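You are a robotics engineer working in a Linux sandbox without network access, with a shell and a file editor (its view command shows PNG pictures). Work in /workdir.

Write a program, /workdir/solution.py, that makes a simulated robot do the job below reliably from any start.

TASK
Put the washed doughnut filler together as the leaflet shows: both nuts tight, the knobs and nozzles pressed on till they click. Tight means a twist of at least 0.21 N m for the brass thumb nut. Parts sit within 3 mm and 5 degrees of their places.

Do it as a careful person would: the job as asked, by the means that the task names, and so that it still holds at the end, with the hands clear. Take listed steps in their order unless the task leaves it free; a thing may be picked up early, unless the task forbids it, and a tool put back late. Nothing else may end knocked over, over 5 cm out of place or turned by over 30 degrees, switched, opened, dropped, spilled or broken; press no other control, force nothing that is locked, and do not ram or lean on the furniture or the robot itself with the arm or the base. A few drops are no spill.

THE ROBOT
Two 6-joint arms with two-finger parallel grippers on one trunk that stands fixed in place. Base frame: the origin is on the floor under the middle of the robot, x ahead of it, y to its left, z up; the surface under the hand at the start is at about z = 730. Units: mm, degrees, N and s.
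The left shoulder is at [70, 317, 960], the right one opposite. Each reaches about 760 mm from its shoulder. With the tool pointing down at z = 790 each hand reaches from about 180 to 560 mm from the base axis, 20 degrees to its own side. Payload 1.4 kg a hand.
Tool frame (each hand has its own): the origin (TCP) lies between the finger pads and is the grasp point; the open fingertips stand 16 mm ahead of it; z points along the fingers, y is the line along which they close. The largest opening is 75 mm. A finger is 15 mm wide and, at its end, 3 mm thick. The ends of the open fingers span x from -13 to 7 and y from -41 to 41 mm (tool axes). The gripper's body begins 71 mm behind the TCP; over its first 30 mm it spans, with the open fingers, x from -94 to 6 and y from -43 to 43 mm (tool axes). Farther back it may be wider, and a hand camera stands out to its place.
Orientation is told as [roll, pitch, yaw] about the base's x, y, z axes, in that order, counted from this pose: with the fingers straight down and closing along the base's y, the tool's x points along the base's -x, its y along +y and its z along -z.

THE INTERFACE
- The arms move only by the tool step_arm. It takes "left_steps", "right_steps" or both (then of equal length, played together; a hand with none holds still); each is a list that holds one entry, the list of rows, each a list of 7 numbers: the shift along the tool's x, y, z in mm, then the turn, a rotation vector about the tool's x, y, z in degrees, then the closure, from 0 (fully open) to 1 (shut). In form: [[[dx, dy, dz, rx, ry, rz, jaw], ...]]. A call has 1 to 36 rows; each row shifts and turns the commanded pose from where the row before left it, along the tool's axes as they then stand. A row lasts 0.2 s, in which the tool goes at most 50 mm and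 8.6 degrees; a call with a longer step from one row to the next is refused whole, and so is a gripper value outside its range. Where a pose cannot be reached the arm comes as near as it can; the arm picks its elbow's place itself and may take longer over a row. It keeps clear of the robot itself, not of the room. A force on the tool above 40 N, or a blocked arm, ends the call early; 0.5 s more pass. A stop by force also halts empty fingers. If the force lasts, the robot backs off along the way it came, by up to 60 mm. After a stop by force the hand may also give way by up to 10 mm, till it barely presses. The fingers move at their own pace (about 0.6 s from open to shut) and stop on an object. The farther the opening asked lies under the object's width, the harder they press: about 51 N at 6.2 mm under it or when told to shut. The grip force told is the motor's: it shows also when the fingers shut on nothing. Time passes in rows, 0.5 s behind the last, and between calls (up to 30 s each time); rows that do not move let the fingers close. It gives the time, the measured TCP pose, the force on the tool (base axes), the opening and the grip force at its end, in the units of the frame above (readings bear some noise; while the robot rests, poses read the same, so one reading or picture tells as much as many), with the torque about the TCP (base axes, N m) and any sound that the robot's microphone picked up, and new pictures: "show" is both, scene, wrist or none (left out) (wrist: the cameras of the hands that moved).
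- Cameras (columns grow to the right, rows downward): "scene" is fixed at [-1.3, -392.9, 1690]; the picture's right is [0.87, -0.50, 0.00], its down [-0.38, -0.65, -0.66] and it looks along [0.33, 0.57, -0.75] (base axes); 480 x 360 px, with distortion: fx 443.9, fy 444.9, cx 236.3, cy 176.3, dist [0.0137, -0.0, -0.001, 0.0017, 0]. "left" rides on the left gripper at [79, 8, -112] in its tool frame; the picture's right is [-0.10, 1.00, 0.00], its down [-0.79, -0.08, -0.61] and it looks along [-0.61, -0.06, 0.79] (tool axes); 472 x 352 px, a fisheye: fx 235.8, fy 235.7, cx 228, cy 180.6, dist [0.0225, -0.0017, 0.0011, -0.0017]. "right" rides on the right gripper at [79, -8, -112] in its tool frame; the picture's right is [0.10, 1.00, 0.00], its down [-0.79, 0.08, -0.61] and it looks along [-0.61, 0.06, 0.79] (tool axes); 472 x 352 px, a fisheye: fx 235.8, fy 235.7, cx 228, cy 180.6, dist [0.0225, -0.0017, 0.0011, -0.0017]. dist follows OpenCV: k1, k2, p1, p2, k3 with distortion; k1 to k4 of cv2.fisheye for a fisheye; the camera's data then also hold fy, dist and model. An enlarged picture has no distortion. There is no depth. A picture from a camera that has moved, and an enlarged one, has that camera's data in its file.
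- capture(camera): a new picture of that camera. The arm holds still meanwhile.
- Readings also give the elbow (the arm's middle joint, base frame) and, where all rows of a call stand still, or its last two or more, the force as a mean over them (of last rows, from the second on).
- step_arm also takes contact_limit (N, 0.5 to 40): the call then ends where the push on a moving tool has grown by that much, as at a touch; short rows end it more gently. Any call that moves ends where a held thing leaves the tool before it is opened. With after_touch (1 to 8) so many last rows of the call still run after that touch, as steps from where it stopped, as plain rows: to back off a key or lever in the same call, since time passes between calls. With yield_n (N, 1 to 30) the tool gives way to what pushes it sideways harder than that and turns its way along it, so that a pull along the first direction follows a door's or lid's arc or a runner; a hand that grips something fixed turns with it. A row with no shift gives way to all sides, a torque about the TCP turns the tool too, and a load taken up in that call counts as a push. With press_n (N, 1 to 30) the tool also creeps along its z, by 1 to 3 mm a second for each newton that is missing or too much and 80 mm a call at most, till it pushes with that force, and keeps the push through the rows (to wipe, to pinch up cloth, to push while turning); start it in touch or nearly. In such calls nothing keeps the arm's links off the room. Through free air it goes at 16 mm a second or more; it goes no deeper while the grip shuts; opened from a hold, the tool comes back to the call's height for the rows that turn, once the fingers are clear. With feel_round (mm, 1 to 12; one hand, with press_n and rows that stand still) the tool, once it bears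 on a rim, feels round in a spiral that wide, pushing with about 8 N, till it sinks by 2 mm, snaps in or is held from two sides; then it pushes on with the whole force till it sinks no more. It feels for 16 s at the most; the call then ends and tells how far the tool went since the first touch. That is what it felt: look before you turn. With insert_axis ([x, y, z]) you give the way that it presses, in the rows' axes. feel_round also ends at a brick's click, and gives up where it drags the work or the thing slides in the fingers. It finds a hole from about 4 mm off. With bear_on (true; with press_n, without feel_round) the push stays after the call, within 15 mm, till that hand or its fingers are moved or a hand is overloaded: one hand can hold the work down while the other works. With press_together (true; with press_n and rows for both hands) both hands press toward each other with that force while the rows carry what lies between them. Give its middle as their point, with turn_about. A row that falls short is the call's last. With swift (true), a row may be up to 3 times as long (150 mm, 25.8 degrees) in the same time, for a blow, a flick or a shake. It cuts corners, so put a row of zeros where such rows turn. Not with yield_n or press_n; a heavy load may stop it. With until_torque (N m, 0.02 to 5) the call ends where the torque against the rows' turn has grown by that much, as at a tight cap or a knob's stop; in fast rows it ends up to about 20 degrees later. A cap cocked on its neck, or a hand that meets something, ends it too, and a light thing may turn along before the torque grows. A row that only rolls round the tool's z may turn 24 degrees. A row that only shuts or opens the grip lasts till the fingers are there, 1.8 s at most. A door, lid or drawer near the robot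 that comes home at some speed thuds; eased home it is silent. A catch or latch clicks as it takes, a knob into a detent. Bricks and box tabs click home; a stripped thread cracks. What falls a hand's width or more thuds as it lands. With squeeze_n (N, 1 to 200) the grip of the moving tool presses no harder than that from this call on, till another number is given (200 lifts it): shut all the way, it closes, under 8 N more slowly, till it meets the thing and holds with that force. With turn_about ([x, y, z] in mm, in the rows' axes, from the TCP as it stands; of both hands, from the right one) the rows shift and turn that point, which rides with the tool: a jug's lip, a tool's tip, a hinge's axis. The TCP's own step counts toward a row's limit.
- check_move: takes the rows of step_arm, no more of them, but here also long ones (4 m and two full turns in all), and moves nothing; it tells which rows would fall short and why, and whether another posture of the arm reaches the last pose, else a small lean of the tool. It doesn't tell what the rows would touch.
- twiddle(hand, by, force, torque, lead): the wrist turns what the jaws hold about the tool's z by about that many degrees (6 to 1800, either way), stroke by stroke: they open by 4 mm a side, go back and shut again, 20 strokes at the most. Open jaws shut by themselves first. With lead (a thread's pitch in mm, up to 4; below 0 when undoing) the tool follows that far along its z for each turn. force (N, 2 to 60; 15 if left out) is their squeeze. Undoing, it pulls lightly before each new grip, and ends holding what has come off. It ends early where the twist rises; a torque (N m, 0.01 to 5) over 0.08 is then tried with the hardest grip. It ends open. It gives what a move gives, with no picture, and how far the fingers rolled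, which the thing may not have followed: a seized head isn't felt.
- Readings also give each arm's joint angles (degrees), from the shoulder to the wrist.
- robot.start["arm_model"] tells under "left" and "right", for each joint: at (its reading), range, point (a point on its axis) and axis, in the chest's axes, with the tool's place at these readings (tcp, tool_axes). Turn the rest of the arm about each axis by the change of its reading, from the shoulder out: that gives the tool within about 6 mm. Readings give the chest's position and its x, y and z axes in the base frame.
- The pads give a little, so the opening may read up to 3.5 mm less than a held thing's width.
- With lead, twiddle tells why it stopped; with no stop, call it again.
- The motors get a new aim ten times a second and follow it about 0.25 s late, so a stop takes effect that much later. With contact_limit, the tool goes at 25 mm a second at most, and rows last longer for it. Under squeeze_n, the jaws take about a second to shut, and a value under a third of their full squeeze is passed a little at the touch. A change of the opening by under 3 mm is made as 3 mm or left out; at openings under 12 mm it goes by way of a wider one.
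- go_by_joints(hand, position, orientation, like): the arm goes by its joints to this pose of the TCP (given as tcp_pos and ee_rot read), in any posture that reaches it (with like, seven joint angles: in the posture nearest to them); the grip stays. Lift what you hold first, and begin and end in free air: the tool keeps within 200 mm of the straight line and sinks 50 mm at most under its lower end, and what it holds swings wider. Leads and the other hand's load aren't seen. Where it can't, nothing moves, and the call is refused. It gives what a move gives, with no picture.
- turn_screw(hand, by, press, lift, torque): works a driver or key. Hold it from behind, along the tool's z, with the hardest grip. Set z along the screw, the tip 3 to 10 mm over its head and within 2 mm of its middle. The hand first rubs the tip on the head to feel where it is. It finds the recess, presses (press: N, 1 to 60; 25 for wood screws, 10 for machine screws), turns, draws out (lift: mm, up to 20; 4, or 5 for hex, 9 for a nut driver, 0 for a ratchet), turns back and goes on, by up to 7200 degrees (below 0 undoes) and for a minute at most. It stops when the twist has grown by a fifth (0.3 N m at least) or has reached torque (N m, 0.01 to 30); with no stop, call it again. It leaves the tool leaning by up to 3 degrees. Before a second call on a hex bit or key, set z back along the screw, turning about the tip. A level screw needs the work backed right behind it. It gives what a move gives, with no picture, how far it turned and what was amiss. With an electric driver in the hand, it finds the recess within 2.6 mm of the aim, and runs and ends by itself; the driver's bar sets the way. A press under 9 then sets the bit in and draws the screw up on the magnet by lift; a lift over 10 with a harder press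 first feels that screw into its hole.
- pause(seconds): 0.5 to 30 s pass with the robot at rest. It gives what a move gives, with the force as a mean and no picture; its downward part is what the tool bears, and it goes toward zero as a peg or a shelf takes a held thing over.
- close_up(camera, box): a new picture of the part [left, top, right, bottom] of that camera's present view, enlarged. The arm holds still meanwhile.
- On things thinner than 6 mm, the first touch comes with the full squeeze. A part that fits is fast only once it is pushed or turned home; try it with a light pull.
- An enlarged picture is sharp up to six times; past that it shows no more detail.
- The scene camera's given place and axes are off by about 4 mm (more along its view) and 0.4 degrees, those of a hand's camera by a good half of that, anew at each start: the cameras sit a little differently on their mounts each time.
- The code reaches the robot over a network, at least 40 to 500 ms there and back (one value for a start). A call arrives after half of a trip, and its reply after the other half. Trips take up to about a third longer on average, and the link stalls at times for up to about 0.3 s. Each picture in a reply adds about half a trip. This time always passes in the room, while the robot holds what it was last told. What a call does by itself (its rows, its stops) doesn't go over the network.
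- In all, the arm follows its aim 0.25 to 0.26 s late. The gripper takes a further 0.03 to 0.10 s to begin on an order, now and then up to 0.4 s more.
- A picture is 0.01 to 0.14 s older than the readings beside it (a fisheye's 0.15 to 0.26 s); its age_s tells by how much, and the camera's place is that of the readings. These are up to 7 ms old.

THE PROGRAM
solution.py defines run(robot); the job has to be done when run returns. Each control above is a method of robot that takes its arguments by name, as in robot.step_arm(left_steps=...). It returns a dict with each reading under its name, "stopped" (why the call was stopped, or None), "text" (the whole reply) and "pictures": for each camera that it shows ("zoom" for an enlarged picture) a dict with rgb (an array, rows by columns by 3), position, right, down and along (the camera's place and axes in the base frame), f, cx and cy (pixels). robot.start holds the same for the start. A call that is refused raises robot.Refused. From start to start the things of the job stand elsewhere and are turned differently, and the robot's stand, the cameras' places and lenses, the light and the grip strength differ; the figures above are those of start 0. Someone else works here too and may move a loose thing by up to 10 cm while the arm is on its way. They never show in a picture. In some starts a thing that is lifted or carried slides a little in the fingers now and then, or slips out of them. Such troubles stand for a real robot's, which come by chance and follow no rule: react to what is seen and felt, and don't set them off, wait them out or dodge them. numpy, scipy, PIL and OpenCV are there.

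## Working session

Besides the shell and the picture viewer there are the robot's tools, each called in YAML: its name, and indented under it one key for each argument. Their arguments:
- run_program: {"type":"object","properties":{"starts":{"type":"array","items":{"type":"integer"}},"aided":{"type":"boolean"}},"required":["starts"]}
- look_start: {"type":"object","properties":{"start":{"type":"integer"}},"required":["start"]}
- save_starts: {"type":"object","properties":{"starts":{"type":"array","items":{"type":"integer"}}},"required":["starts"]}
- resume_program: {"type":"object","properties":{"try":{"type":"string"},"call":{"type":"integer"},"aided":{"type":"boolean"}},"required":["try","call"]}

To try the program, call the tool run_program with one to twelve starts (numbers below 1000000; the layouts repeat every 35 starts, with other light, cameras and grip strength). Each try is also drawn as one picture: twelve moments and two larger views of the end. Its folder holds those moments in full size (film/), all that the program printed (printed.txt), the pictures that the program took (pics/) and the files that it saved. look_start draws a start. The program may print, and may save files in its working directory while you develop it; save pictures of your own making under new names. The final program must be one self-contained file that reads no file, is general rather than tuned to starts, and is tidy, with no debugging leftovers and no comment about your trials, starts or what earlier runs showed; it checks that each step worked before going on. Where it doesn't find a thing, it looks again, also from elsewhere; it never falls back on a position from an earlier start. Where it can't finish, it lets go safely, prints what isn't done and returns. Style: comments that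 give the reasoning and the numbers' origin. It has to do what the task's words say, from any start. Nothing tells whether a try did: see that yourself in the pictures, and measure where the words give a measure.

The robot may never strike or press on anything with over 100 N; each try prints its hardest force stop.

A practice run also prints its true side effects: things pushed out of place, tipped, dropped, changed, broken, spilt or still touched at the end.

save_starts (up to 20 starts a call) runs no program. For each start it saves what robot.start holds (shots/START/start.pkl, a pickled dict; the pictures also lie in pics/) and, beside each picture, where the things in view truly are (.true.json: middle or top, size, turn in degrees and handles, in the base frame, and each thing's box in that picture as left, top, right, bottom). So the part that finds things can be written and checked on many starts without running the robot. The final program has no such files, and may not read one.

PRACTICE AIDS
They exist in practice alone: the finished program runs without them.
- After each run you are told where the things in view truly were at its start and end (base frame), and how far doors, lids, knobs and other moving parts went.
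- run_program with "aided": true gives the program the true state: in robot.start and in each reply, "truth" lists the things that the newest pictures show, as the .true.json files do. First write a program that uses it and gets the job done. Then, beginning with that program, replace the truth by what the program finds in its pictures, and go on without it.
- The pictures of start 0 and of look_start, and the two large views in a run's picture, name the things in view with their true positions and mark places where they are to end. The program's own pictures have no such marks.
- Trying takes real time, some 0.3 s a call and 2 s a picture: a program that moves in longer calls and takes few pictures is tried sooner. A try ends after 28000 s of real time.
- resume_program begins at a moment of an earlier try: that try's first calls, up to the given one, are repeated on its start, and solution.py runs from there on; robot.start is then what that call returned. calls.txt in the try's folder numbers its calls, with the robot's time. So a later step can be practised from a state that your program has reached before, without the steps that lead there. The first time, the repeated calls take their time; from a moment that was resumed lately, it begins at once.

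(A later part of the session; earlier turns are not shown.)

```bash
cd /workdir && cat src/i_bench.py src/h_grasp.py
```

```text
# ---------------------------------------------------------------------------------------------
# Looking round the bench
# ---------------------------------------------------------------------------------------------
class Bench:
    """What is known of the bench, and the ways of finding out more."""

    def __init__(self, robot):
        self.scene = scene = Scene()
        self.left, self.right = (Arm(robot, scene, side) for side in ("left", "right"))
        self.left.other, self.right.other, self.body = self.right, self.left, scene.anchor
        self.watcher = Watcher(robot, scene, (self.left, self.right))
        self.deep_tray, self.flat_tray, self.leaflet, self.room = (
            scene.add(None, np.eye(4), [0] * 6, shape) for shape in (DEEP_TRAY, FLAT_TRAY, LEAFLET, ROOM))
        self.parts = [self.new_part(kind) for kind in [BALL] * 3 + [NUT] * 2 + [BARREL] * 3]
        self.trays = (self.deep_tray, DEEP_TRAY_HOLDS), (self.flat_tray, FLAT_TRAY_HOLDS)
        for tray, holds in self.trays:
            self.parts += [self.new_part(kind, tray, local) for kind, local in holds]
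        self.views, self.chance = [], np.random.default_rng(0)

    def new_part(self, kind, parent=None, local=np.eye(4)):
        part = self.scene.add(parent, local, SEATED, kind.shape)
        part.kind, part.lie, part.has_fallen = kind, LEVEL, False
        return part

    def picture(self, eye, points=None):
        """A view from an arm's camera or the watcher's: the whole of it, or enlarged round these points."""
        if points is None:
            return eye.view(eye.robot.capture(camera=eye.side)["pictures"][eye.side])
        eye.lens.pose = eye.camera.pose
        pixels, size = eye.lens.project(points), np.array(eye.lens.clear.shape[::-1])
        border, least = (8, 30) if eye is self.watcher else (15, 50)    # 30 px make the sharpest picture
        half = np.clip(np.ptp(pixels, axis=0).max() / 2 + border, least, 150)
        middle = np.clip((pixels.min(0) + pixels.max(0)) / 2, half + 1, size - 1 - half)
        box = [int(v) for v in (*(middle - half), *(middle + half))]
        return eye.view(eye.robot.close_up(camera=eye.side, box=box)["pictures"]["zoom"])

    def look(self, eye, points=None, without=()):
        """Take a picture and correct the scene by it. Gives the view."""
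        scene, view = self.scene, self.picture(eye, points)
        things = [thing for thing in scene.things if thing is not self.leaflet and thing not in without]
        before, is_rough = scene.save(), points is None or eye is self.watcher
        guess = scene.first_guess([thing for thing in things if thing is not eye.load], view) if is_rough else None
        matched, expected = sum(scene.fit(things, [view], 6, 4 if is_rough else 7, guess).values())
        note("look", eye, view, things, matched, expected)
        if matched < 0.25 * expected:   # a true match finds half of the edges or more
            scene.restore(before)
            view.pose = eye.camera.pose
        return view

    def side_views(self, part, points, spots=None):
        """The watcher's view round these points, unless the part, or these spots of it, are hidden from it."""
        lens, spots = self.watcher.lens, apply(part.pose, part.shape.hull) if spots is None else spots
        lens.pose = self.watcher.camera.pose
        seen = lens.shows(spots) & in_sight(self.scene.solids([part]) + self.watcher.screens(), spots, lens.eye)
        return [self.look(self.watcher, points, [part])] if seen.mean() > 0.2 else []

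    def keep(self, view):
        """Keep a view for searching."""
        self.views.append(self.scene.kept(view, self.scene.things))

    def find_fixtures(self):
        """Look down from high up, to the front and to either side, till all four are found."""
        scene, arm = self.scene, self.left
        wanted = [(self.body, (280, 540), (120, 380)), (self.deep_tray, (180, 480), (400, 640)),
                  (self.flat_tray, (240, 560), (-200, 80))]
        self.right.park()
        for azimuth, radius, tilt in ((25, 325, 3), (0, 325, 3), (-30, 325, 3), (-30, 380, 18), (-5, 380, 18),
                                      (30, 380, 18), (15, 285, 3), (-15, 285, 3), (40, 340, 8), (-40, 340, 8)):
            arm.find_way(joints_of(tool_at(arm, azimuth, radius, 990, tilt), arm.shoulder))
            was_lost = self.body not in scene.things
            view = self.look(arm) if scene.things else self.picture(arm)
            for fixture, xs, ys in wanted:
                if fixture not in scene.things:
                    held = [part for part in self.parts if part.parent is fixture]
                    find_fixture(scene, [view], [fixture] + held, xs, ys)
            if self.body not in scene.things:
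                continue
            if was_lost:
                scene.reset(self.room, self.body, np.eye(4), (5, 1, 0.3, 0, 0, 0.7))
                scene.things.append(self.room)
            self.keep(view)
            if len(self.views) >= 3 and all(fixture in scene.things for fixture, _, _ in wanted):
                x, y, _ = apply(self.body.pose, 230 * X[None])[0]    # the leaflet stands behind the filler
                find_fixture(scene, self.views, [self.leaflet], (x - 60, x + 60), (y - 140, y + 140), 0.28)
            if self.leaflet in scene.things:
                self.views = [scene.kept(view, scene.things) for view in self.views]
                return
        raise Mishap("the filler, its trays or its leaflet are not to be seen")

    def vantages(self, arm):
        """Tool poses to look from, well clear of what is known and above anything that is not."""
        poses = tool_at(arm, *lattice(range(-60, 81, 14), range(230, 600, 70), (880, 930, 980),
                                      (-12, 8, 28), (-85, 0, 85)).T)
        joints = arm.readings_for(poses)
        clear = arm.gaps(np.nan_to_num(joints), 75, self.scene.solids([arm.load]), True).min(1) > 19
        # With the elbow bent more the arm nears the trunk, and stretched more it is less exact.
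        return poses[clear & (arm.spare(joints) > 5) & (joints[:, 2] < 58) & (joints[:, 2] > -48)]

    def sights(self, arm, cameras, points, within=None):
        """How well each camera pose shows each point (within a part): 1 from 250 mm, less from farther off."""
        solids = self.scene.solids([part for part in self.parts if part.kind is BALL or part is within])
        merit = np.zeros((len(cameras), len(points)))
        for row, arm.lens.pose in zip(merit, cameras):
            row[:] = arm.lens.shows(points) * (250 / norm(points - arm.lens.eye).clip(250)) ** 2
            row[row > 0] *= in_sight(solids, points[row > 0], arm.lens.eye)
        return merit

    def places(self, step, middle=None, radius=np.inf):
        """A lattice of places on the bench, as far as the arms reach."""
        places = apply(self.body.pose, lattice(np.arange(-220, 290, step), np.arange(-440, 520, step), [0]))
        return places if middle is None else places[norm((places - middle)[:, :2]) < radius]

    def scan(self, places, most):
        """Take the views that add most to what the kept ones show of these places."""
        arm, solids = self.left, self.scene.solids()
        points = np.column_stack([places[:, :2], floor_at(solids, places) + 12])
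        points = points[gap(solids, points, 12) > 8]
        poses = self.vantages(arm)
        poses = self.chance.permutation(poses)[:300]
        merits = self.sights(arm, poses @ arm.camera.local, points).clip(max=0.6)
        need = 1.2 - self.sights(arm, np.reshape([view.pose for view in self.views], (-1, 4, 4)), points).clip(max=0.6).sum(0)
        chosen = []
        while len(chosen) < most:
            gains = (merits * need.clip(0) ** 2).sum(1)
            gains[chosen] = 0
            if gains.max() < 0.5:
                break
            chosen.append(np.argmax(gains))
            need -= merits[chosen[-1]]
        note("scan", len(points), len(chosen), (need > 0.6).mean(), (need > 1.1).mean())
        joints = list(arm.readings_for(poses[chosen])) if chosen else []
        while joints:
            closest = joints.pop(np.argmin(norm((joints - arm.joints) * [2, 2, 2, 1, 1, 0.7])))
            with contextlib.suppress(Mishap):    # the other views will do
                arm.travel(arm.chain(closest)[-1])
                self.keep(self.look(arm))

    def go_to_see(self, *faces, within=None, stay=True):
        """Go where the camera best shows one of these faces (points, normal). Gives which one."""
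        arm = self.left
        self.right.park()
        poses = np.concatenate([[arm.hand.pose], self.vantages(arm)])
        cameras, merits = poses @ arm.camera.local, []
        for points, normal in faces:
            sights = points.mean(0) - place_of(cameras)
            slant, off_centre = angle(-sights, normal), angle(cameras[:, :3, 2], sights)
            # From 35 degrees off its normal, a face shows and so does how far away it is.
            merits.append(self.sights(arm, cameras, points, within).mean(1) * np.interp(slant, (52, 70), (1, 0.1))
                          * np.exp(-((slant - 35) / 50) ** 2 - (off_centre / 60) ** 2))
        worth = np.max(merits, 0) / (1 + norm(place_of(poses) - place_of(arm.hand.pose)) / 1500) + 1e-6
        worth[0] *= stay
        for best in peaks(worth, place_of(poses), 4, 30):
            with contextlib.suppress(Mishap):
                if best:
                    arm.travel(poses[best])
                return np.argmax(merits, 0)[best]
        raise Mishap("there is no way to a place to look from")

    def confirm(self, arm, part, doubt):
        """Look at a part from where the hand is, and fit it anew. If it is not there, it is lost."""
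        scene, hull = self.scene, part.shape.hull + 8 * unit(part.shape.hull)
        views = [self.look(arm, without=[part]), self.look(arm, apply(part.pose, hull), [part]),
                 *self.side_views(part, apply(part.pose, hull))]
        scene.set_down(part, part.pose, doubt)
        if doubt is SUNK:
            shifts = lattice(*[np.arange(-2, 2.1)] * 2, np.arange(-4, 6.1)) @ part.local[:3, :3].T
        else:
            shifts = lattice(*[np.linspace(-1, 1, 41) * (2 if doubt is SEATED else 16)] * 2, [0])
        if refit(scene, part, doubt, views, shifts) < PLAIN:
            scene.lose(part)
            raise Mishap(f"the {part.kind.name} is not where it was")
        return views[1]

    def look_over(self, part, doubt):
        """Confirm a part from above. At a grazing angle, a shift along the line of sight does not show."""
        self.go_to_see((apply(part.pose, part.shape.skin), Z), within=part)
        self.confirm(self.left, part, doubt)

    def tell_ends(self, part, doubt):
        """Confirm a part, and which way round it is, by the ring that only its foot shows."""
        radius, heights = MARKS[part.kind]
        ends = np.array([np.eye(4), turn(X, 180)]) @ shift(part.kind.size[2] / 2 * Z)
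        seen = self.go_to_see(*[(apply(end, 8 * circle(5) + Z), end[:3, 2]) for end in part.pose @ ends])
        view = self.confirm(self.left, part, doubt)
        end = part.pose @ ends[seen]
        tangents, slack = np.cross(Z, circle(30)) @ end[:3, :3].T, 0.7 * view.focal[0] / norm(view.eye - place_of(end))
        ring = max(view.edges_near(view.lines(apply(end, radius * circle(30) + off), tangents), np.full(30, slack))[1].mean()
                   for off in lattice((-1.5, 0, 1.5), (-1.5, 0, 1.5), heights))
        note("ends", part, seen, ring)
        if (ring > 0.3) != seen:    # most of it is found where it is there, and a tenth where it is not
            part.local = part.local @ shift(heights[-1] * Z) @ turn(X, 180)
            self.confirm(self.left, part, doubt)

    def best_fit(self, part, guesses, close):
        """How a part lies, as (likeness, pose, doubt), by enlarged views and by guesses (pose, doubt)."""
        scene, views, results = self.scene, self.views[-12:], []

        def best_with(guesses):
            for pose, doubt in guesses:
                settle(scene, part, pose, doubt, views)
                score = settle(scene, part, part.pose, doubt, close, 6)
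                results.append((score * (0.85 if doubt in (ASKEW, LEANING) else 1), part.pose, doubt))
            return max(results, key=lambda result: result[0])

        score, pose, doubt = best_with(guesses)
        if 0.3 * PLAIN < score < 1.6 * PLAIN and part.kind is not BALL:    # it may lie otherwise than guessed
            found = find_part(scene, part, [views[-1], *close], self.places(3, place_of(guesses[0][0]), 24), 2)
            score, pose, doubt = best_with(item[1:] for item in found)
        if 0.6 * PLAIN < score < 1.6 * PLAIN and part.kind is not BALL:
            found = find_near(scene, part, views + close, pose, LEANING, self.chance)
            score, pose, doubt = best_with(item[1:] for item in found)
        if score > 0.6 * PLAIN and part.kind is KNOB:    # or the other way round
            score, pose, doubt = best_with([(pose @ turn(X, 180), doubt)])
        note("inspect", part, [r[0] for r in results], pose, close)
        return score, pose, doubt

    def inspect(self, part, guesses):
        """Go close, and keep the guess (pose, doubt) that enlarged views bear out, if any."""
        scene, arm, middle = self.scene, self.left, place_of(guesses[0][0])
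        spots = middle + 0.5 * part.kind.size.min() * np.array([X, -X, Y, -Y, Z])
        self.go_to_see((spots, Z))
        wide, points = self.look(arm), middle + 0.6 * part.kind.size.max() * np.vstack([np.eye(3), -np.eye(3)])
        close = [self.picture(arm, points), *self.side_views(part, points, spots)]
        self.views.append(scene.kept(wide, scene.things))
        score, pose, doubt = self.best_fit(part, guesses, [scene.kept(view, scene.things) for view in close])
        if score > PLAIN:
            scene.set_down(part, pose, doubt)
            scene.things.append(part)
            part.lie = doubt
            if part.kind in MARKS:
                self.tell_ends(part, doubt)

    def holders(self, kind):
        """The poses of the trays' empty holders for such a part."""
        poses = [tray.pose @ local for tray, holds in self.trays for held, local in holds if held is kind]
        return [pose for pose in poses if gap(self.scene.solids(), place_of(pose)) > 0]

    def search(self, parts, places, holes):
        """Search the kept views for these parts, all of one kind, and inspect what turns up."""
        scene = self.scene
        found = find_part(scene, parts[0], self.views, places, 20)
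        for pose in holes:
            found.append((settle(scene, parts[0], pose, SUNK, self.views), parts[0].pose, SUNK))
            if found[-1][0] < 2 * PLAIN:
                found += find_near(scene, parts[0], self.views, pose, ASKEW, self.chance)
        found.sort(key=lambda item: -item[0])
        for _ in range(len(parts) + 3):
            if not parts or not found or found[0][0] < 0.08:
                break
            near = [norm(place_of(pose) - place_of(found[0][1])) < 0.8 * parts[0].kind.size.min() for _, pose, _ in found]
            with contextlib.suppress(Mishap):
                self.inspect(parts[0], [item[1:] for item, is_near in zip(found, near) if is_near][:4])
            if parts[0] in scene.things:
                self.views = [scene.kept(view, parts[:1]) for view in self.views]
                parts.pop(0)
            found = [item for item, is_near in zip(found, near) if not is_near]

    def lost(self, kind):
        return [part for part in self.parts if part.kind is kind and part not in self.scene.things]

    def find_parts(self, kinds, middle=None, radius=np.inf, holes=()):
        """Look for the parts of these kinds whose place is not known, also in the given holes."""
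        self.scan(self.places(25, middle, radius), 12)
        for view in self.views:
            view.pose = view.camera.pose
        for kind in kinds:
            if self.lost(kind):
                self.search(self.lost(kind), self.places(4, middle, radius), [*holes, *self.holders(kind)])


# ---------------------------------------------------------------------------------------------
# Grasps. A part is taken with a grasp that also suits the place it goes to; if there is none,
# it is first put down somewhere else, or another way up, by either arm.
# ---------------------------------------------------------------------------------------------
class Grasp:
    """The tool's pose in a part's frame, the width that it spans, and how far it opens for it."""

    def __init__(self, pose, width, opening, cost=0.0):
        self.pose, self.width, self.opening, self.cost = pose, width, opening, cost


@functools.cache
def grasps_of(kind):
    """The fingers close across the part's length at one of its holds, at any pitch."""
    # Where on the pads the part is pinched (x, z), and the cost: the tips are for parts that lie low.
    pinches = [(-3, 8, 0), (-1, 11.5, 0.4)] + [(0, 9.5, 0)] * (kind is NUT) + [(1, 12.5, 3)] * (kind in (BALL, NUT))
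    pitches = [0] if kind is BALL else range(-170, 190, 10) if kind.is_round else range(-50, 60, 10)
    if kind is NUT:
        pitches = [*pitches, *lattice((-45, -35, 35, 45), (0, 180)).sum(1)]
    if kind is NOZZLE:   # there is little room between the clamp plate and the robot's stand
        pitches = [*range(-120, -50, 10), *range(-45, 50, 15), *np.arange(50, 101, 2.5), 110, 120]
    frames = [((shift(along * Z) if kind.is_round else shift(along * Y) @ turn(Z, 90)) @ turn(Y, pitch), width, cost)
              for along, width, cost in kind.holds for pitch in pitches]
    if kind in (BARREL, NUT):   # end to end, for one that lies far away
        frames.append((turn(X, 90), kind.size[2], 2))
    grasps = [Grasp(frame @ DOWN @ shift((-x, 0, -z)), width, min(75, width + play), cost + tips + tight)
              for frame, width, cost in frames for x, z, tips in pinches for play, tight in ((15, 0), (8, 1.5))]
    return np.array([g for g in grasps if (
        gap(kind.shape.solids, apply(g.pose, HAND[:, :3] + g.width / 2 * HAND[:, 4:] * Y), 50) > HAND[:, 3] - 0.6).all()])


# The shut fingers with the back of either one, which slopes by 9 degrees, flat on a nozzle's tip.
PRODS = [Grasp(shift(35 * Z) @ turn(X, side * 99) @ shift((5, side * 4.5, -6)), 0, 0) for side in (1, -1)]
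# The shut fingers as a thing to push with, leaning any way about their tips.
POKES = [Grasp(turn(X, roll) @ turn(Y, pitch) @ DOWN @ shift((2, 0, -13)), 0, 0)
         for roll in (0, 20, -20, 40, -40) for pitch in (0, 20, -20, 40, -40)]


def efforts(arm, kind, grasps, pose, way_out, solids, wanted=True, back_off=BACK_OFF, pushed=()):
    """What each wanted grasp costs on a part at this pose, which comes free by the shift `way_out`.

    The `pushed` solids count only before that shift.
    A part looks the same in all its spins, so the best one counts; its tool pose is given too.
    """
    tools = pose @ kind.spins @ np.array([grasp.pose for grasp in grasps])[:, None]
    costs = 3 * (1 + tools[..., 2, 2])    # the fingers had best point down
    costs[(costs > 3.3) | (leeway(joints_of(tools, arm.shoulder)) < -4) | ~np.reshape(wanted, (-1, 1))] = np.inf
    wide, shut = np.transpose([(grasp.opening, grasp.width) for grasp in grasps])
    for lift, back, openings in (0, 0, wide), (1, 0, shut), (0, 1, wide), (0.3, 0, shut), (0, 0.4, wide), (0, 0, shut):
        alive = np.nonzero(np.isfinite(costs))
        if not len(alive[0]):
            break
        stations = shift(lift * way_out) @ tools[alive] @ shift(-back * back_off * Z)
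        joints = arm.readings_for(stations)
        spare = arm.spare(joints)
        gaps = arm.gaps(np.nan_to_num(joints), openings[alive[0]], solids + [*pushed] * (not lift))
        cost = ((7 - gaps).clip(0) ** 2).sum(1) / 120 + (15 - spare).clip(0) ** 2 / 200
        cost += 4 * np.exp(-(norm((np.nan_to_num(joints)[:, None] - arm.snags) * LEVERS) / 60) ** 2).sum(1)
        if back == 1:   # from here the camera has to see the part
            cost += 3 * ~in_sight(solids, place_of(stations @ arm.camera.local), place_of(pose))
        cost *= bool(lift or openings is wide)
        costs[alive] += np.where((spare < 0) | (gaps.min(1) < arm.margin), np.inf, cost)
    return costs.min(1), tools[np.arange(len(grasps)), costs.argmin(1)]
```

```bash
cd /workdir && cat src/f_arm.py
```

```text
# ---------------------------------------------------------------------------------------------
# An arm
# ---------------------------------------------------------------------------------------------
DOWN = np.diag([-1.0, 1, -1, 1])    # the tool with its fingers straight down
BACK_OFF = 45.0                     # the hand comes and goes along its fingers by this much
# From robot.start["arm_model"]: the way to each joint, its axis, and the way on to the TCP.
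LINKS = shift([(0, 0, 0), (20, 0, 0), (0, 0, 264), (245, 0, 60), (0, 0, -74), (0, 0, 0)])
AXES = np.array([Z, Y, Y, Y, X, Z])
FLANGE = shift((-44, 0, -166.3)) @ DOWN
# The joints' ranges, counted from those links, less 4 degrees for the readings' errors.
LOWEST, HIGHEST = np.array([[-140, -84, -62, -174, -84, -114], [140, 114, 81, -6, 84, 114]])
# The joints are springs (N m a degree, from the force readings), and stick till their aim leads
# by the angles of FRICTION. Sideways the tool gives some 5 mm for a newton, so it is pushed by
# leading each joint's aim by just the angle that the wanted force takes.
STIFFNESS = np.radians([80, 80, 80, 10, 10, 10])
FRICTION = np.array([0.18, 0.38, 0.28, 0.33, 0.16, 0.2])
LEVERS = np.array([6, 7, 6, 3, 3, 1.5])    # about how far the hand moves for a degree of each joint
# A finger from its tip backward: z, how far it reaches toward -x, and how thick it is.
FINGER = np.array([(16, -8.5, 2.8), (11, -12.5, 3.7), (6, -16, 4.5), (0, -20.5, 5.5), (-7, -27, 6.7),
                   (-15, -34, 8.7), (-25, -43, 13), (-36, -56, 18), (-49, -85, 22), (-62, -92, 22)])


def finger_shape(side):
    """The outline that a finger shows its camera; y counts from the finger's inner face."""
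    shape = Shape(2.5)
    inner = [(3, 0.15, 16), (-8, 0.15, 16), (-19, 0.15, 1.5), (-42, 1.6, -24.5)]
    outer = [(4.5, 2.8, 16), (5, 7.6, -12.5), (4.2, 17.3, -37)]
    for corners in np.array(inner) * [1, side, 1], np.array(outer) * [1, side, 1]:
        for a, b in zip(corners, corners[1:]):
            shape.line(a, b)
    shape.line((3.7, 0.5 * side, 16), (3.7, 2.3 * side, 16))
    return shape


def hand_spheres():
    """Spheres (x, y, z, radius) that cover the hand, each with the side to which it opens."""
    rows = []
    for z in (14.6, 10.5, 6, 1, -5, -12, -21, -32, -44, -57):
        far, thick = (np.interp(-z, -FINGER[:, 0], FINGER[:, i]) for i in (1, 2))
        r = thick / 2
        rows += [(x, side * r, z, r, side) for side in (1, -1)
                 for x in np.linspace(far + r, 5 - r, 3 if z > 0 else 4)]
    rows += [(x, side * y, z, 2, side) for x, z in ((-85, -48), (-93, -55), (-93, -63))    # the fingers' heels
             for y in (2, 20) for side in (1, -1)]
    # Farther from the fingertips the pose is less sure, so these are 3 mm larger than the parts.
    rows += [(x, side * 24, -74, 3, side) for x in (-94, -44, 6) for side in (1, -1)]      # carriers
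    rows += [(*corner, 3, 0) for corner in lattice((-94, 6), (-43, 43), (-71, -101))]      # palm
    rows += [(*middle, 23, 0) for middle in lattice((-75, -44, -13), (-24, 24), [-89])]
    rows += [(-44, 0, -125, 34, 0), (-44, 0, -166, 37, 0), (-85, 0, -120, 22, 0)]          # motors
    rows += [(85, y, -123, 21, 0) for y in (-9, 9)] + [(x, 0, -112, 14, 0) for x in (20, 48)]    # camera
    rows += [(x, y, z, 4, 0) for x, z in ((88, -102), (101, -128), (69, -119)) for y in (-26, 26)]
    return np.array(rows)


HAND = hand_spheres()
# The corners of camera, fingers and palm that the robot keeps off its own stand.
CORNERS = np.array([(x, 8 + side * 18, z) for x, z in ((88, -102), (94, -115), (101, -128), (75, -148)) for side in (1, -1)]
                   + [(x, side * y, z) for side in (1, -1) for x, y, z in
                      ((6, 20, 16), (6, 25, -14), (6, 42, -55), (6, 43, -100), (-92, 42, -52))], float)
# Spheres that cover the arm's long links, and the motor that stands out ahead of the wrist.
UPPER_ARM = np.array([(0, 0, z, 45.0) for z in (70, 140, 210, 280)])
FOREARM = np.array([(x, 0, 60.0, 45) for x in (65, 125, 185, 245)])
WRIST = np.array([(45, 0, -30, 26), (55, 0, -74, 34), *[(82, 20 * y, 20 * z - 74, 15) for y, z, _ in circle(6)]])


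def joints_of(poses, shoulder):
    """Joint angles for tool poses, as the motors would read them; NaN where out of reach."""
    wrist = apply(poses, np.array([[-44, 0, -166.3]]))[..., 0, :] - shoulder
    swivel = np.degrees(np.arctan2(wrist[..., 1], wrist[..., 0]))
    axes = turn(Z, -swivel) @ poses @ DOWN
    pitch = np.arctan2(axes[..., 0, 2], axes[..., 2, 2])
    out = norm(wrist[..., :2]) - 20 + 74 * np.sin(pitch)
    up = wrist[..., 2] + 74 * np.cos(pitch)
    forearm = np.hypot(245, 60)
    cosine = (out ** 2 + up ** 2 - 264 ** 2 - forearm ** 2) / (2 * 264 * forearm)
    bend = np.arccos(np.where(np.abs(cosine) < 1, cosine, np.nan))
    lean = np.arctan2(out, up) - np.arctan2(forearm * np.sin(bend), 264 + forearm * np.cos(bend))
    elbow = bend + np.arctan2(60, 245) - np.pi / 2
    angles = [lean, elbow, pitch - lean - elbow, np.arcsin(np.clip(-axes[..., 1, 2], -1, 1)),
              np.arctan2(axes[..., 1, 0], axes[..., 1, 1])]
    return np.stack([swivel, *np.degrees(angles)], -1)


def leeway(joints):
    """How far the joint nearest to its limit is from it; below 0 where out of reach."""
    return np.nan_to_num(np.minimum(joints - LOWEST, HIGHEST - joints).min(-1), nan=-90)


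def tool_at(arm, azimuth, radius, height, tilt, yaw=0.0):
    """A pose told round the arm's shoulder: tilt leans the fingertips away from it."""
    place = shift(np.stack(np.broadcast_arrays(radius, 0, height), -1))
    return shift(arm.shoulder * [1, 1, 0]) @ turn(Z, azimuth) @ place @ turn(Y, -tilt) @ turn(Z, yaw) @ DOWN


class Mishap(Exception):
    """A step did not go as meant."""


class Arm:
    # What is left of the readings' error once the joints' offsets are known. It changes over
    # some 100 mm of travel.
    WOBBLE = (0.7, 0.7, 0.7, 0.17, 0.17, 0.17)

    def __init__(self, robot, scene, side):
        self.robot, self.scene, self.side = robot, scene, side
        self.shoulder = np.array([60.0, 300 if side == "left" else -300, 960])
        # Each joint reads up to a few degrees wrong, and the whole arm sags a little.
        self.foot = scene.add(None, np.eye(4), (2, 2, 1, 0.7, 0.7, 0))
        self.foot.motion = shift(self.shoulder)
        self.links = []
        for axis in AXES:
            doubt = np.concatenate([[0.6] * 3, 0.25 + 1.4 * axis])
            self.links.append(scene.add(([self.foot] + self.links)[-1], np.eye(4), doubt))
        self.flange = scene.add(self.links[-1], np.eye(4), (2.5, 2.5, 2.5, 0.3, 0.3, 1.5))
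        self.flange.motion = FLANGE
        self.hand = scene.add(self.flange, np.eye(4), self.WOBBLE)
        self.fingers = [Frame(self.hand, np.eye(4), None, finger_shape(side)) for side in (1, -1)]
        self.reading, self.jaw, self.load, self.clicks = None, 0.0, None, 0
        self.read(robot.start)
        self.aims, self.bias = self.joints, np.zeros(6)
        picture = robot.start["pictures"][side]
        self.camera = scene.add(self.hand, inverse(self.reading) @ camera_of(picture), (2, 2, 2, 0.25, 0.25, 0.25))
        self.lens = View(picture, self.camera, self.blinds())    # to tell what a pose would show
        self.white, self.other, self.chance = None, None, np.random.default_rng(0)
        self.snags = np.zeros((0, 6))    # joint readings that the arm has failed to get to
        self.margin = 0.8                # the least room for the fingers round a part

    def read(self, reply):
        """Take in a reply's readings."""
        self.reply, before = reply, self.reading
        self.reading = shift(reply[self.side + "_tcp_pos"])
        angles = Rotation.from_euler("xyz", reply[self.side + "_ee_rot"], degrees=True)
        self.reading[:3, :3] = angles.as_matrix() @ DOWN[:3, :3]
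        self.joints = joints_of(self.reading, self.shoulder)
        self.opening = reply[self.side + "_grip_width"]
        for link, motion in zip(self.links, LINKS @ turn(AXES, self.joints)):
            link.motion = motion
        for finger, side in zip(self.fingers, (1, -1)):
            finger.motion = shift(side * self.opening / 2 * Y)
        if before is not None:
            travel = norm(twist_between(before, self.reading, place_of(before)) * [1, 1, 1, 3, 3, 3])
            self.scene.fade(self.hand, np.exp(-travel / 150), self.WOBBLE)

    def chain(self, joints, true=True):
        """The poses of the six links and of the tool at these joint readings."""
        pose, poses = (self.foot.pose if true else self.foot.motion), []
        for i, link in enumerate(self.links):
            pose = pose @ LINKS[i] @ turn(AXES[i], joints[..., i]) @ (link.local if true else np.eye(4))
            poses.append(pose)
        return poses + [pose @ FLANGE @ (self.flange.local @ self.hand.local if true else np.eye(4))]

    def blinds(self, open_fingers=False):
        """The corners of the hand's parts that stand in its camera's view."""
        wide = self.opening / 2 + 20
        pieces = [np.vstack([lattice((-60, 7), (-wide, 0, wide), [-56]), lattice((-60, 15), (-45, 45), (-75, -130))])]
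        if not open_fingers:
            corners = np.array([(x, y, z) for z, far, thick in FINGER for x in (far, 5) for y in (0, thick)])
            pieces += [(corners + self.opening / 2 * Y) * [1, side, 1] for side in (1, -1)]
        return [apply(self.hand.pose, piece) for piece in pieces]

    def view(self, picture):
        if self.white is None:   # the first picture, over the bench, shows how the camera sits on the hand
            view = View(picture, self.camera, self.blinds(True))
            self.scene.fit(self.fingers, [view], 8, 10, self.scene.first_guess(self.fingers, view))
            self.white = view.white
        return View(picture, self.camera, self.blinds(), self.white)

    def screens(self):
        """Boxes that cover the arm, as it stands in the fixed camera's view."""
        shape = Shape()
        for (front, _, _), (back, far, thick) in zip(FINGER, [*FINGER[1:-1], (-78, -94, 27)]):
            for side in 1, -1:
                shape.box((far - 2, 7), sorted(side * (self.opening / 2 + np.array([-1, thick + 2]))), (back, front + 2))
        covers = zip([self.hand, *self.links[1:4]], (HAND[HAND[:, 3] > 13], UPPER_ARM, FOREARM, WRIST), (3, 15, 15, 8))
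        return shape.solids_at(self.hand.pose) + [(frame.pose @ shift(sphere[:3]), np.full(3, sphere[3] + more), False)
                                                  for frame, spheres, more in covers for sphere in spheres]

    def readings_for(self, poses):
        """The joint readings at which the tool truly has these poses."""
        joints = joints_of(poses, self.shoulder)
        for _ in range(2):
            joints = np.where(np.isnan(joints).any(-1, keepdims=True), (LOWEST + HIGHEST) / 2, joints)
            miss = inverse(self.chain(joints)[-1]) @ self.chain(joints, False)[-1]
            joints = joints_of(poses @ miss, self.shoulder)
        return joints

    def spare(self, joints):
        """The leeway in degrees, or the mm left to the stand less 4, whichever is less."""
        links = self.chain(np.nan_to_num(joints), False)
        corners = gap(STAND.solids, apply(links[-1], CORNERS * [1, np.sign(self.shoulder[1]), 1]))
        wrist = gap(STAND.solids, np.stack([place_of(links[3]), place_of(links[4])], -2), 80) - 45
        # A joint's stop goes by its true angle, the robot's own limit by its reading.
        offsets = (turn_of(np.array([link.local for link in self.links])) * AXES).sum(1)
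        return np.min([leeway(joints), leeway(joints + offsets), corners.min(-1) - 4, wrist.min(-1) - 4], 0)

    def first_free(self, poses):
        """The first of these poses that the arm can have, or else the one that it comes nearest to."""
        return poses[np.argmax(self.spare(self.readings_for(poses)).clip(max=1))]

    def gaps(self, joints, opening, solids, loaded=False):
        """How far each sphere of the arm, and each point of its load, is from the solids."""
        links = self.chain(joints)
        hand = HAND[:, :3] + np.multiply.outer(np.divide(opening, 2), HAND[:, 4:] * Y)
        gaps = [gap(solids, apply(links[-1], hand), 57) - HAND[:, 3]]
        gaps += [gap(solids, apply(link, spheres[:, :3]), 65) - spheres[:, 3]
                 for link, spheres in ((links[2], FOREARM), (links[3], WRIST))]
        if loaded and self.load:
            gaps.append(gap(solids + STAND.solids, apply(links[-1] @ self.load.local, self.load.shape.hull), 22) - 2)
        return np.concatenate(gaps, -1)

    def call(self, control, **arguments):
        try:
            reply = getattr(self.robot, control)(**arguments)
        except self.robot.Refused as refusal:
            raise Mishap(f"a move was refused: {refusal}") from None
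        self.read(reply)
        self.clicks += "snap" in str(reply.get("heard"))
        return reply

    def relax(self):
        """Command the pose that the arm has. That ends any push, and makes the command known."""
        self.aims, reply = self.joints, self.reply
        self.call("go_by_joints", hand=self.side, position=list(reply[self.side + "_tcp_pos"]),
                  orientation=list(reply[self.side + "_ee_rot"]))

    def play(self, aims, **options):
        """Command these joint angles, one row for each set."""
        poses = self.chain(np.array([self.aims, *aims]), False)[-1]
        steps = inverse(poses[:-1]) @ poses[1:]
        rows = np.column_stack([place_of(steps), turn_of(steps), [self.jaw] * len(steps)])
        self.aims = aims[-1]
        for first in range(0, len(rows), 36):
            options[self.side + "_steps"] = [rows[first:first + 36].tolist()]
            reply = self.call("step_arm", **options)
            stopped = reply["stopped"] or ("out of reach" in reply["text"] and "the arm fell short")
            if stopped:
                self.relax()
            if self.load and self.opening < min(self.load.gripped - 3, 0.75 * self.load.gripped):
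                part, self.load = self.load, None
                part.has_fallen = True
                self.scene.lose(part)
                if self.opening > 2:    # it has sunk onto something, and they have shut on a thinner piece of it
                    self.back_off(part.grasp.opening)
                raise Mishap(f"the {part.kind.name} slipped out of the fingers")
            if stopped:
                raise Mishap(stopped)

    def grip(self, opening, squeeze=200):
        self.jaw = float(np.clip(1 - opening / 75, 0, 1))
        self.play([self.aims], squeeze_n=squeeze)

    def give(self, force, point, torque=0 * Z):
        """How far each joint's aim has to lead for a force at a point (N) and a torque (N m)."""
        links = np.array(self.chain(self.joints)[:6])
        axes = (links[:, :3, :3] @ AXES[..., None])[..., 0]
        return (np.cross(axes, point - place_of(links)) @ force / 1000 + axes @ torque) / STIFFNESS

    def sag(self):
        """The lead that carries the arm's unbalanced weight and its load."""
        return self.bias + (self.give(self.load.kind.weight * Z, place_of(self.load.pose)) if self.load else 0)

    def steer(self, corners, pace, rest=1, **options):
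        """Take the aims through these corners at `pace` mm a row, setting off and stopping gently."""
        aims = np.vstack([np.linspace(a, b, 40) for a, b in zip([self.aims, *corners], corners)])
        poses = self.chain(aims, False)[-1]
        steps = inverse(poses[:-1]) @ poses[1:]
        # A degree counts as 5 mm, which keeps a row under its limits of 50 mm and 8.6 degrees.
        way = np.cumsum([0, *np.maximum(norm(place_of(steps)), 5 * norm(turn_of(steps)))])
        count = np.arange(int(way[-1] / pace) + 3)
        speeds = np.minimum(np.minimum(count, count[::-1]) + 1, 3)
        marks = way[-1] * np.cumsum([*speeds, *[0] * rest]) / speeds.sum()
        self.play(np.transpose([np.interp(marks, way, angles) for angles in aims.T]), **options)

    def thrust(self, force, point):
        """Push for a moment. Leading the arm that far for longer would be taken for a blocked arm."""
        rise = np.linspace(0, 1, 2 + int(norm(force) / 4))    # 4 N take up to 35 mm and 7.5 degrees
        self.play(self.aims + np.outer([*rise[1:], 1, 1, *rise[-2::-1]], self.give(force, point)))

    def follow(self, corners, pace, **options):
        """Go through these joint readings in free air. Each aim leads by the joint's friction."""
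        corners, start, sag = np.array(corners), self.joints, self.sag()
        legs = np.diff([start, *corners], axis=0)
        lead, leads = (self.aims - start - sag).clip(-FRICTION / 2, FRICTION / 2), []
        for leg in legs:
            lead = np.where(np.abs(leg) > 0.1, FRICTION * np.tanh(leg / 0.25), lead)
            leads.append(lead)
        self.snags = np.vstack([self.snags, corners[-1]])    # till it has got there
        self.steer(corners + leads + sag, pace, **options)
        if np.abs(corners[-1] - self.joints).max() > 3:    # once more, from a command that is surely known
            self.relax()
            self.steer([corners[-1] + lead + sag], 12)
        miss = corners[-1] - self.joints
        if np.abs(miss).max() > 3:
            self.relax()
            raise Mishap("the arm did not get where it was sent")
        self.bias, self.snags = (self.bias + 0.2 * miss.clip(-1, 1)).clip(-1.5, 1.5), self.snags[:-1]

    def glide(self, target, pace=12):
        """Go straight to a pose near by."""
        count = 1 + int(norm(place_of(target) - place_of(self.hand.pose)) / 15)
        joints = self.readings_for(between(self.hand.pose, target, np.linspace(0, 1, count + 1)[1:]))
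        if self.spare(joints).min() < -6:
            raise Mishap("a pose is out of reach")
        self.follow(joints, pace)

    def settle(self, target, within, tries=4):
        """Glide to a pose, and again as long as the joints' friction leaves the tool off it."""
        for _ in range(tries):
            self.glide(target, 8)
            miss = twist_between(self.hand.pose, target, place_of(target))
            note("settle", miss)
            if norm(miss[:3] * [1, 1, 0.6]) < within and norm(miss[3:]) < within:
                break

    def back_off(self, opening):
        """End any push, open the fingers, and draw them back."""
        self.steer([self.joints + self.sag()], 10, 0)
        self.grip(opening)
        self.glide(self.first_free(self.hand.pose @ shift(np.outer((BACK_OFF, 35, 25), -Z))))

    def park(self):
        """Hold the hand high up and to its own side."""
        joints = joints_of(tool_at(self, 25 * np.sign(self.shoulder[1]), 260, 1000, 4), self.shoulder)
        if np.abs(joints - self.joints).max() > 4:
            self.find_way(joints)

    def travel(self, target):
        """Go to a pose far off. Only one arm is over the bench at a time, so the two never meet."""
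        joints = self.readings_for(target)
        if self.spare(joints) < -4:
            raise Mishap("a pose is out of reach")
        self.other.park()
        self.find_way(joints)

    def find_way(self, goal):
        """Go to joint readings by way of two corners, which are bred at random till the way is short and clear."""
        ends = np.array([self.joints, goal])
        solids, opening = self.scene.solids([self.load]), max(self.opening, 75 * (1 - self.jaw))

        def room(joints):
            return np.concatenate([self.gaps(joints, opening, solids, True), self.spare(joints)[..., None] + 10], -1)

        def judge(starts, stops, shares):
            """The costs of legs, and by how much they come too near to things."""
            joints = starts[..., None, :] + shares[:, None] * (stops - starts)[..., None, :]
            gaps, from_ends = room(joints), norm((joints[..., None, :] - ends) * LEVERS)[..., None]
            # All should keep 18 mm off and must keep the least, but near an end no more than it does there.
            lack = ((at_ends + 0.15 * from_ends).min(-2).clip(max=18) - gaps).clip(0)
            fault = ((at_ends + 0.02 * from_ends - slack).min(-2).clip(max=least) - gaps).clip(0).max(-1).sum(-1)
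            return norm((stops - starts) * LEVERS) * (1 + (lack.max(-1) ** 2).mean(-1) / 4) + 300 * fault, fault

        # Leaning the shoulder back lifts the hand, and bending the elbow draws it in.
        lifts = [ends + (0, -lean, bend, lean - bend, 0, 0)
                 for lean, bend in ((0, 0), (8, 0), (18, 0), (30, 8), (42, 20), (8, -15))]
        lifts += [self.readings_for(shift(up * Z) @ self.chain(ends)[-1] @ shift(-back * Z))
                  for up, back in ((70, 0), (15, 70))]
        lifts = np.where(np.isnan(lifts).any(-1, keepdims=True), ends, lifts)
        at_ends, near_end = room(ends), np.linspace(0.2, 1, 10) ** 2
        between_corners = np.linspace(0, 1, 8 + int(norm((goal - self.joints) * LEVERS) / 25))
        # Out of a nook there is no wide way, so narrower ones are allowed by and by.
        for (least, slack), generation in itertools.product([(7, 1), (3, 2), (1, 3), (0, 5)], range(20)):
            if not generation:
                corners = lattice(lifts[:, 0], lifts[:, 1])
            corners = corners.clip(LOWEST - 2, HIGHEST + 2)
            costs, faults = np.sum(judge(ends, corners, near_end), 2) + judge(corners[:, 0], corners[:, 1], between_corners)
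            best = costs.argmin()
            length = norm(np.diff([ends[0], *corners[best], ends[1]], axis=0) * LEVERS).sum()
            if not faults[best] and (costs[best] < (1.3 + 0.3 * generation) * length + 30 or generation > 15):
                note("travel", generation + 20 * (7 - least), length, costs[best])
                return self.follow([*corners[best], ends[1]], (28 if self.load else 38) / (1 + (costs[best] > 2 * length + 30)))
            steps = np.geomspace(2, 150, 24)[:, None, None] * self.chance.normal(size=(24, 2, 6)) / LEVERS
            corners = np.concatenate([corners[[best]], corners[best] + steps * (self.chance.random((24, 2, 1)) < 0.7)])
        raise Mishap("there is no clear way")


class Watcher:
    """The fixed camera. Enlarged, it shows from the side what a hand's camera sees only end on."""
    side, load = "scene", None

    def __init__(self, robot, scene, arms):
        picture = robot.start["pictures"][self.side]
        self.robot, self.arms, self.white = robot, arms, None
        self.camera = scene.add(None, camera_of(picture), (5, 5, 5, 0.4, 0.4, 0.4))
        self.lens = View(picture, self.camera)

    def screens(self):
        return STAND.solids + [box for arm in self.arms for box in arm.screens()]

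    def view(self, picture):
        view = View(picture, self.camera, (), self.white, self.screens())
        self.white = view.white
        return view
```

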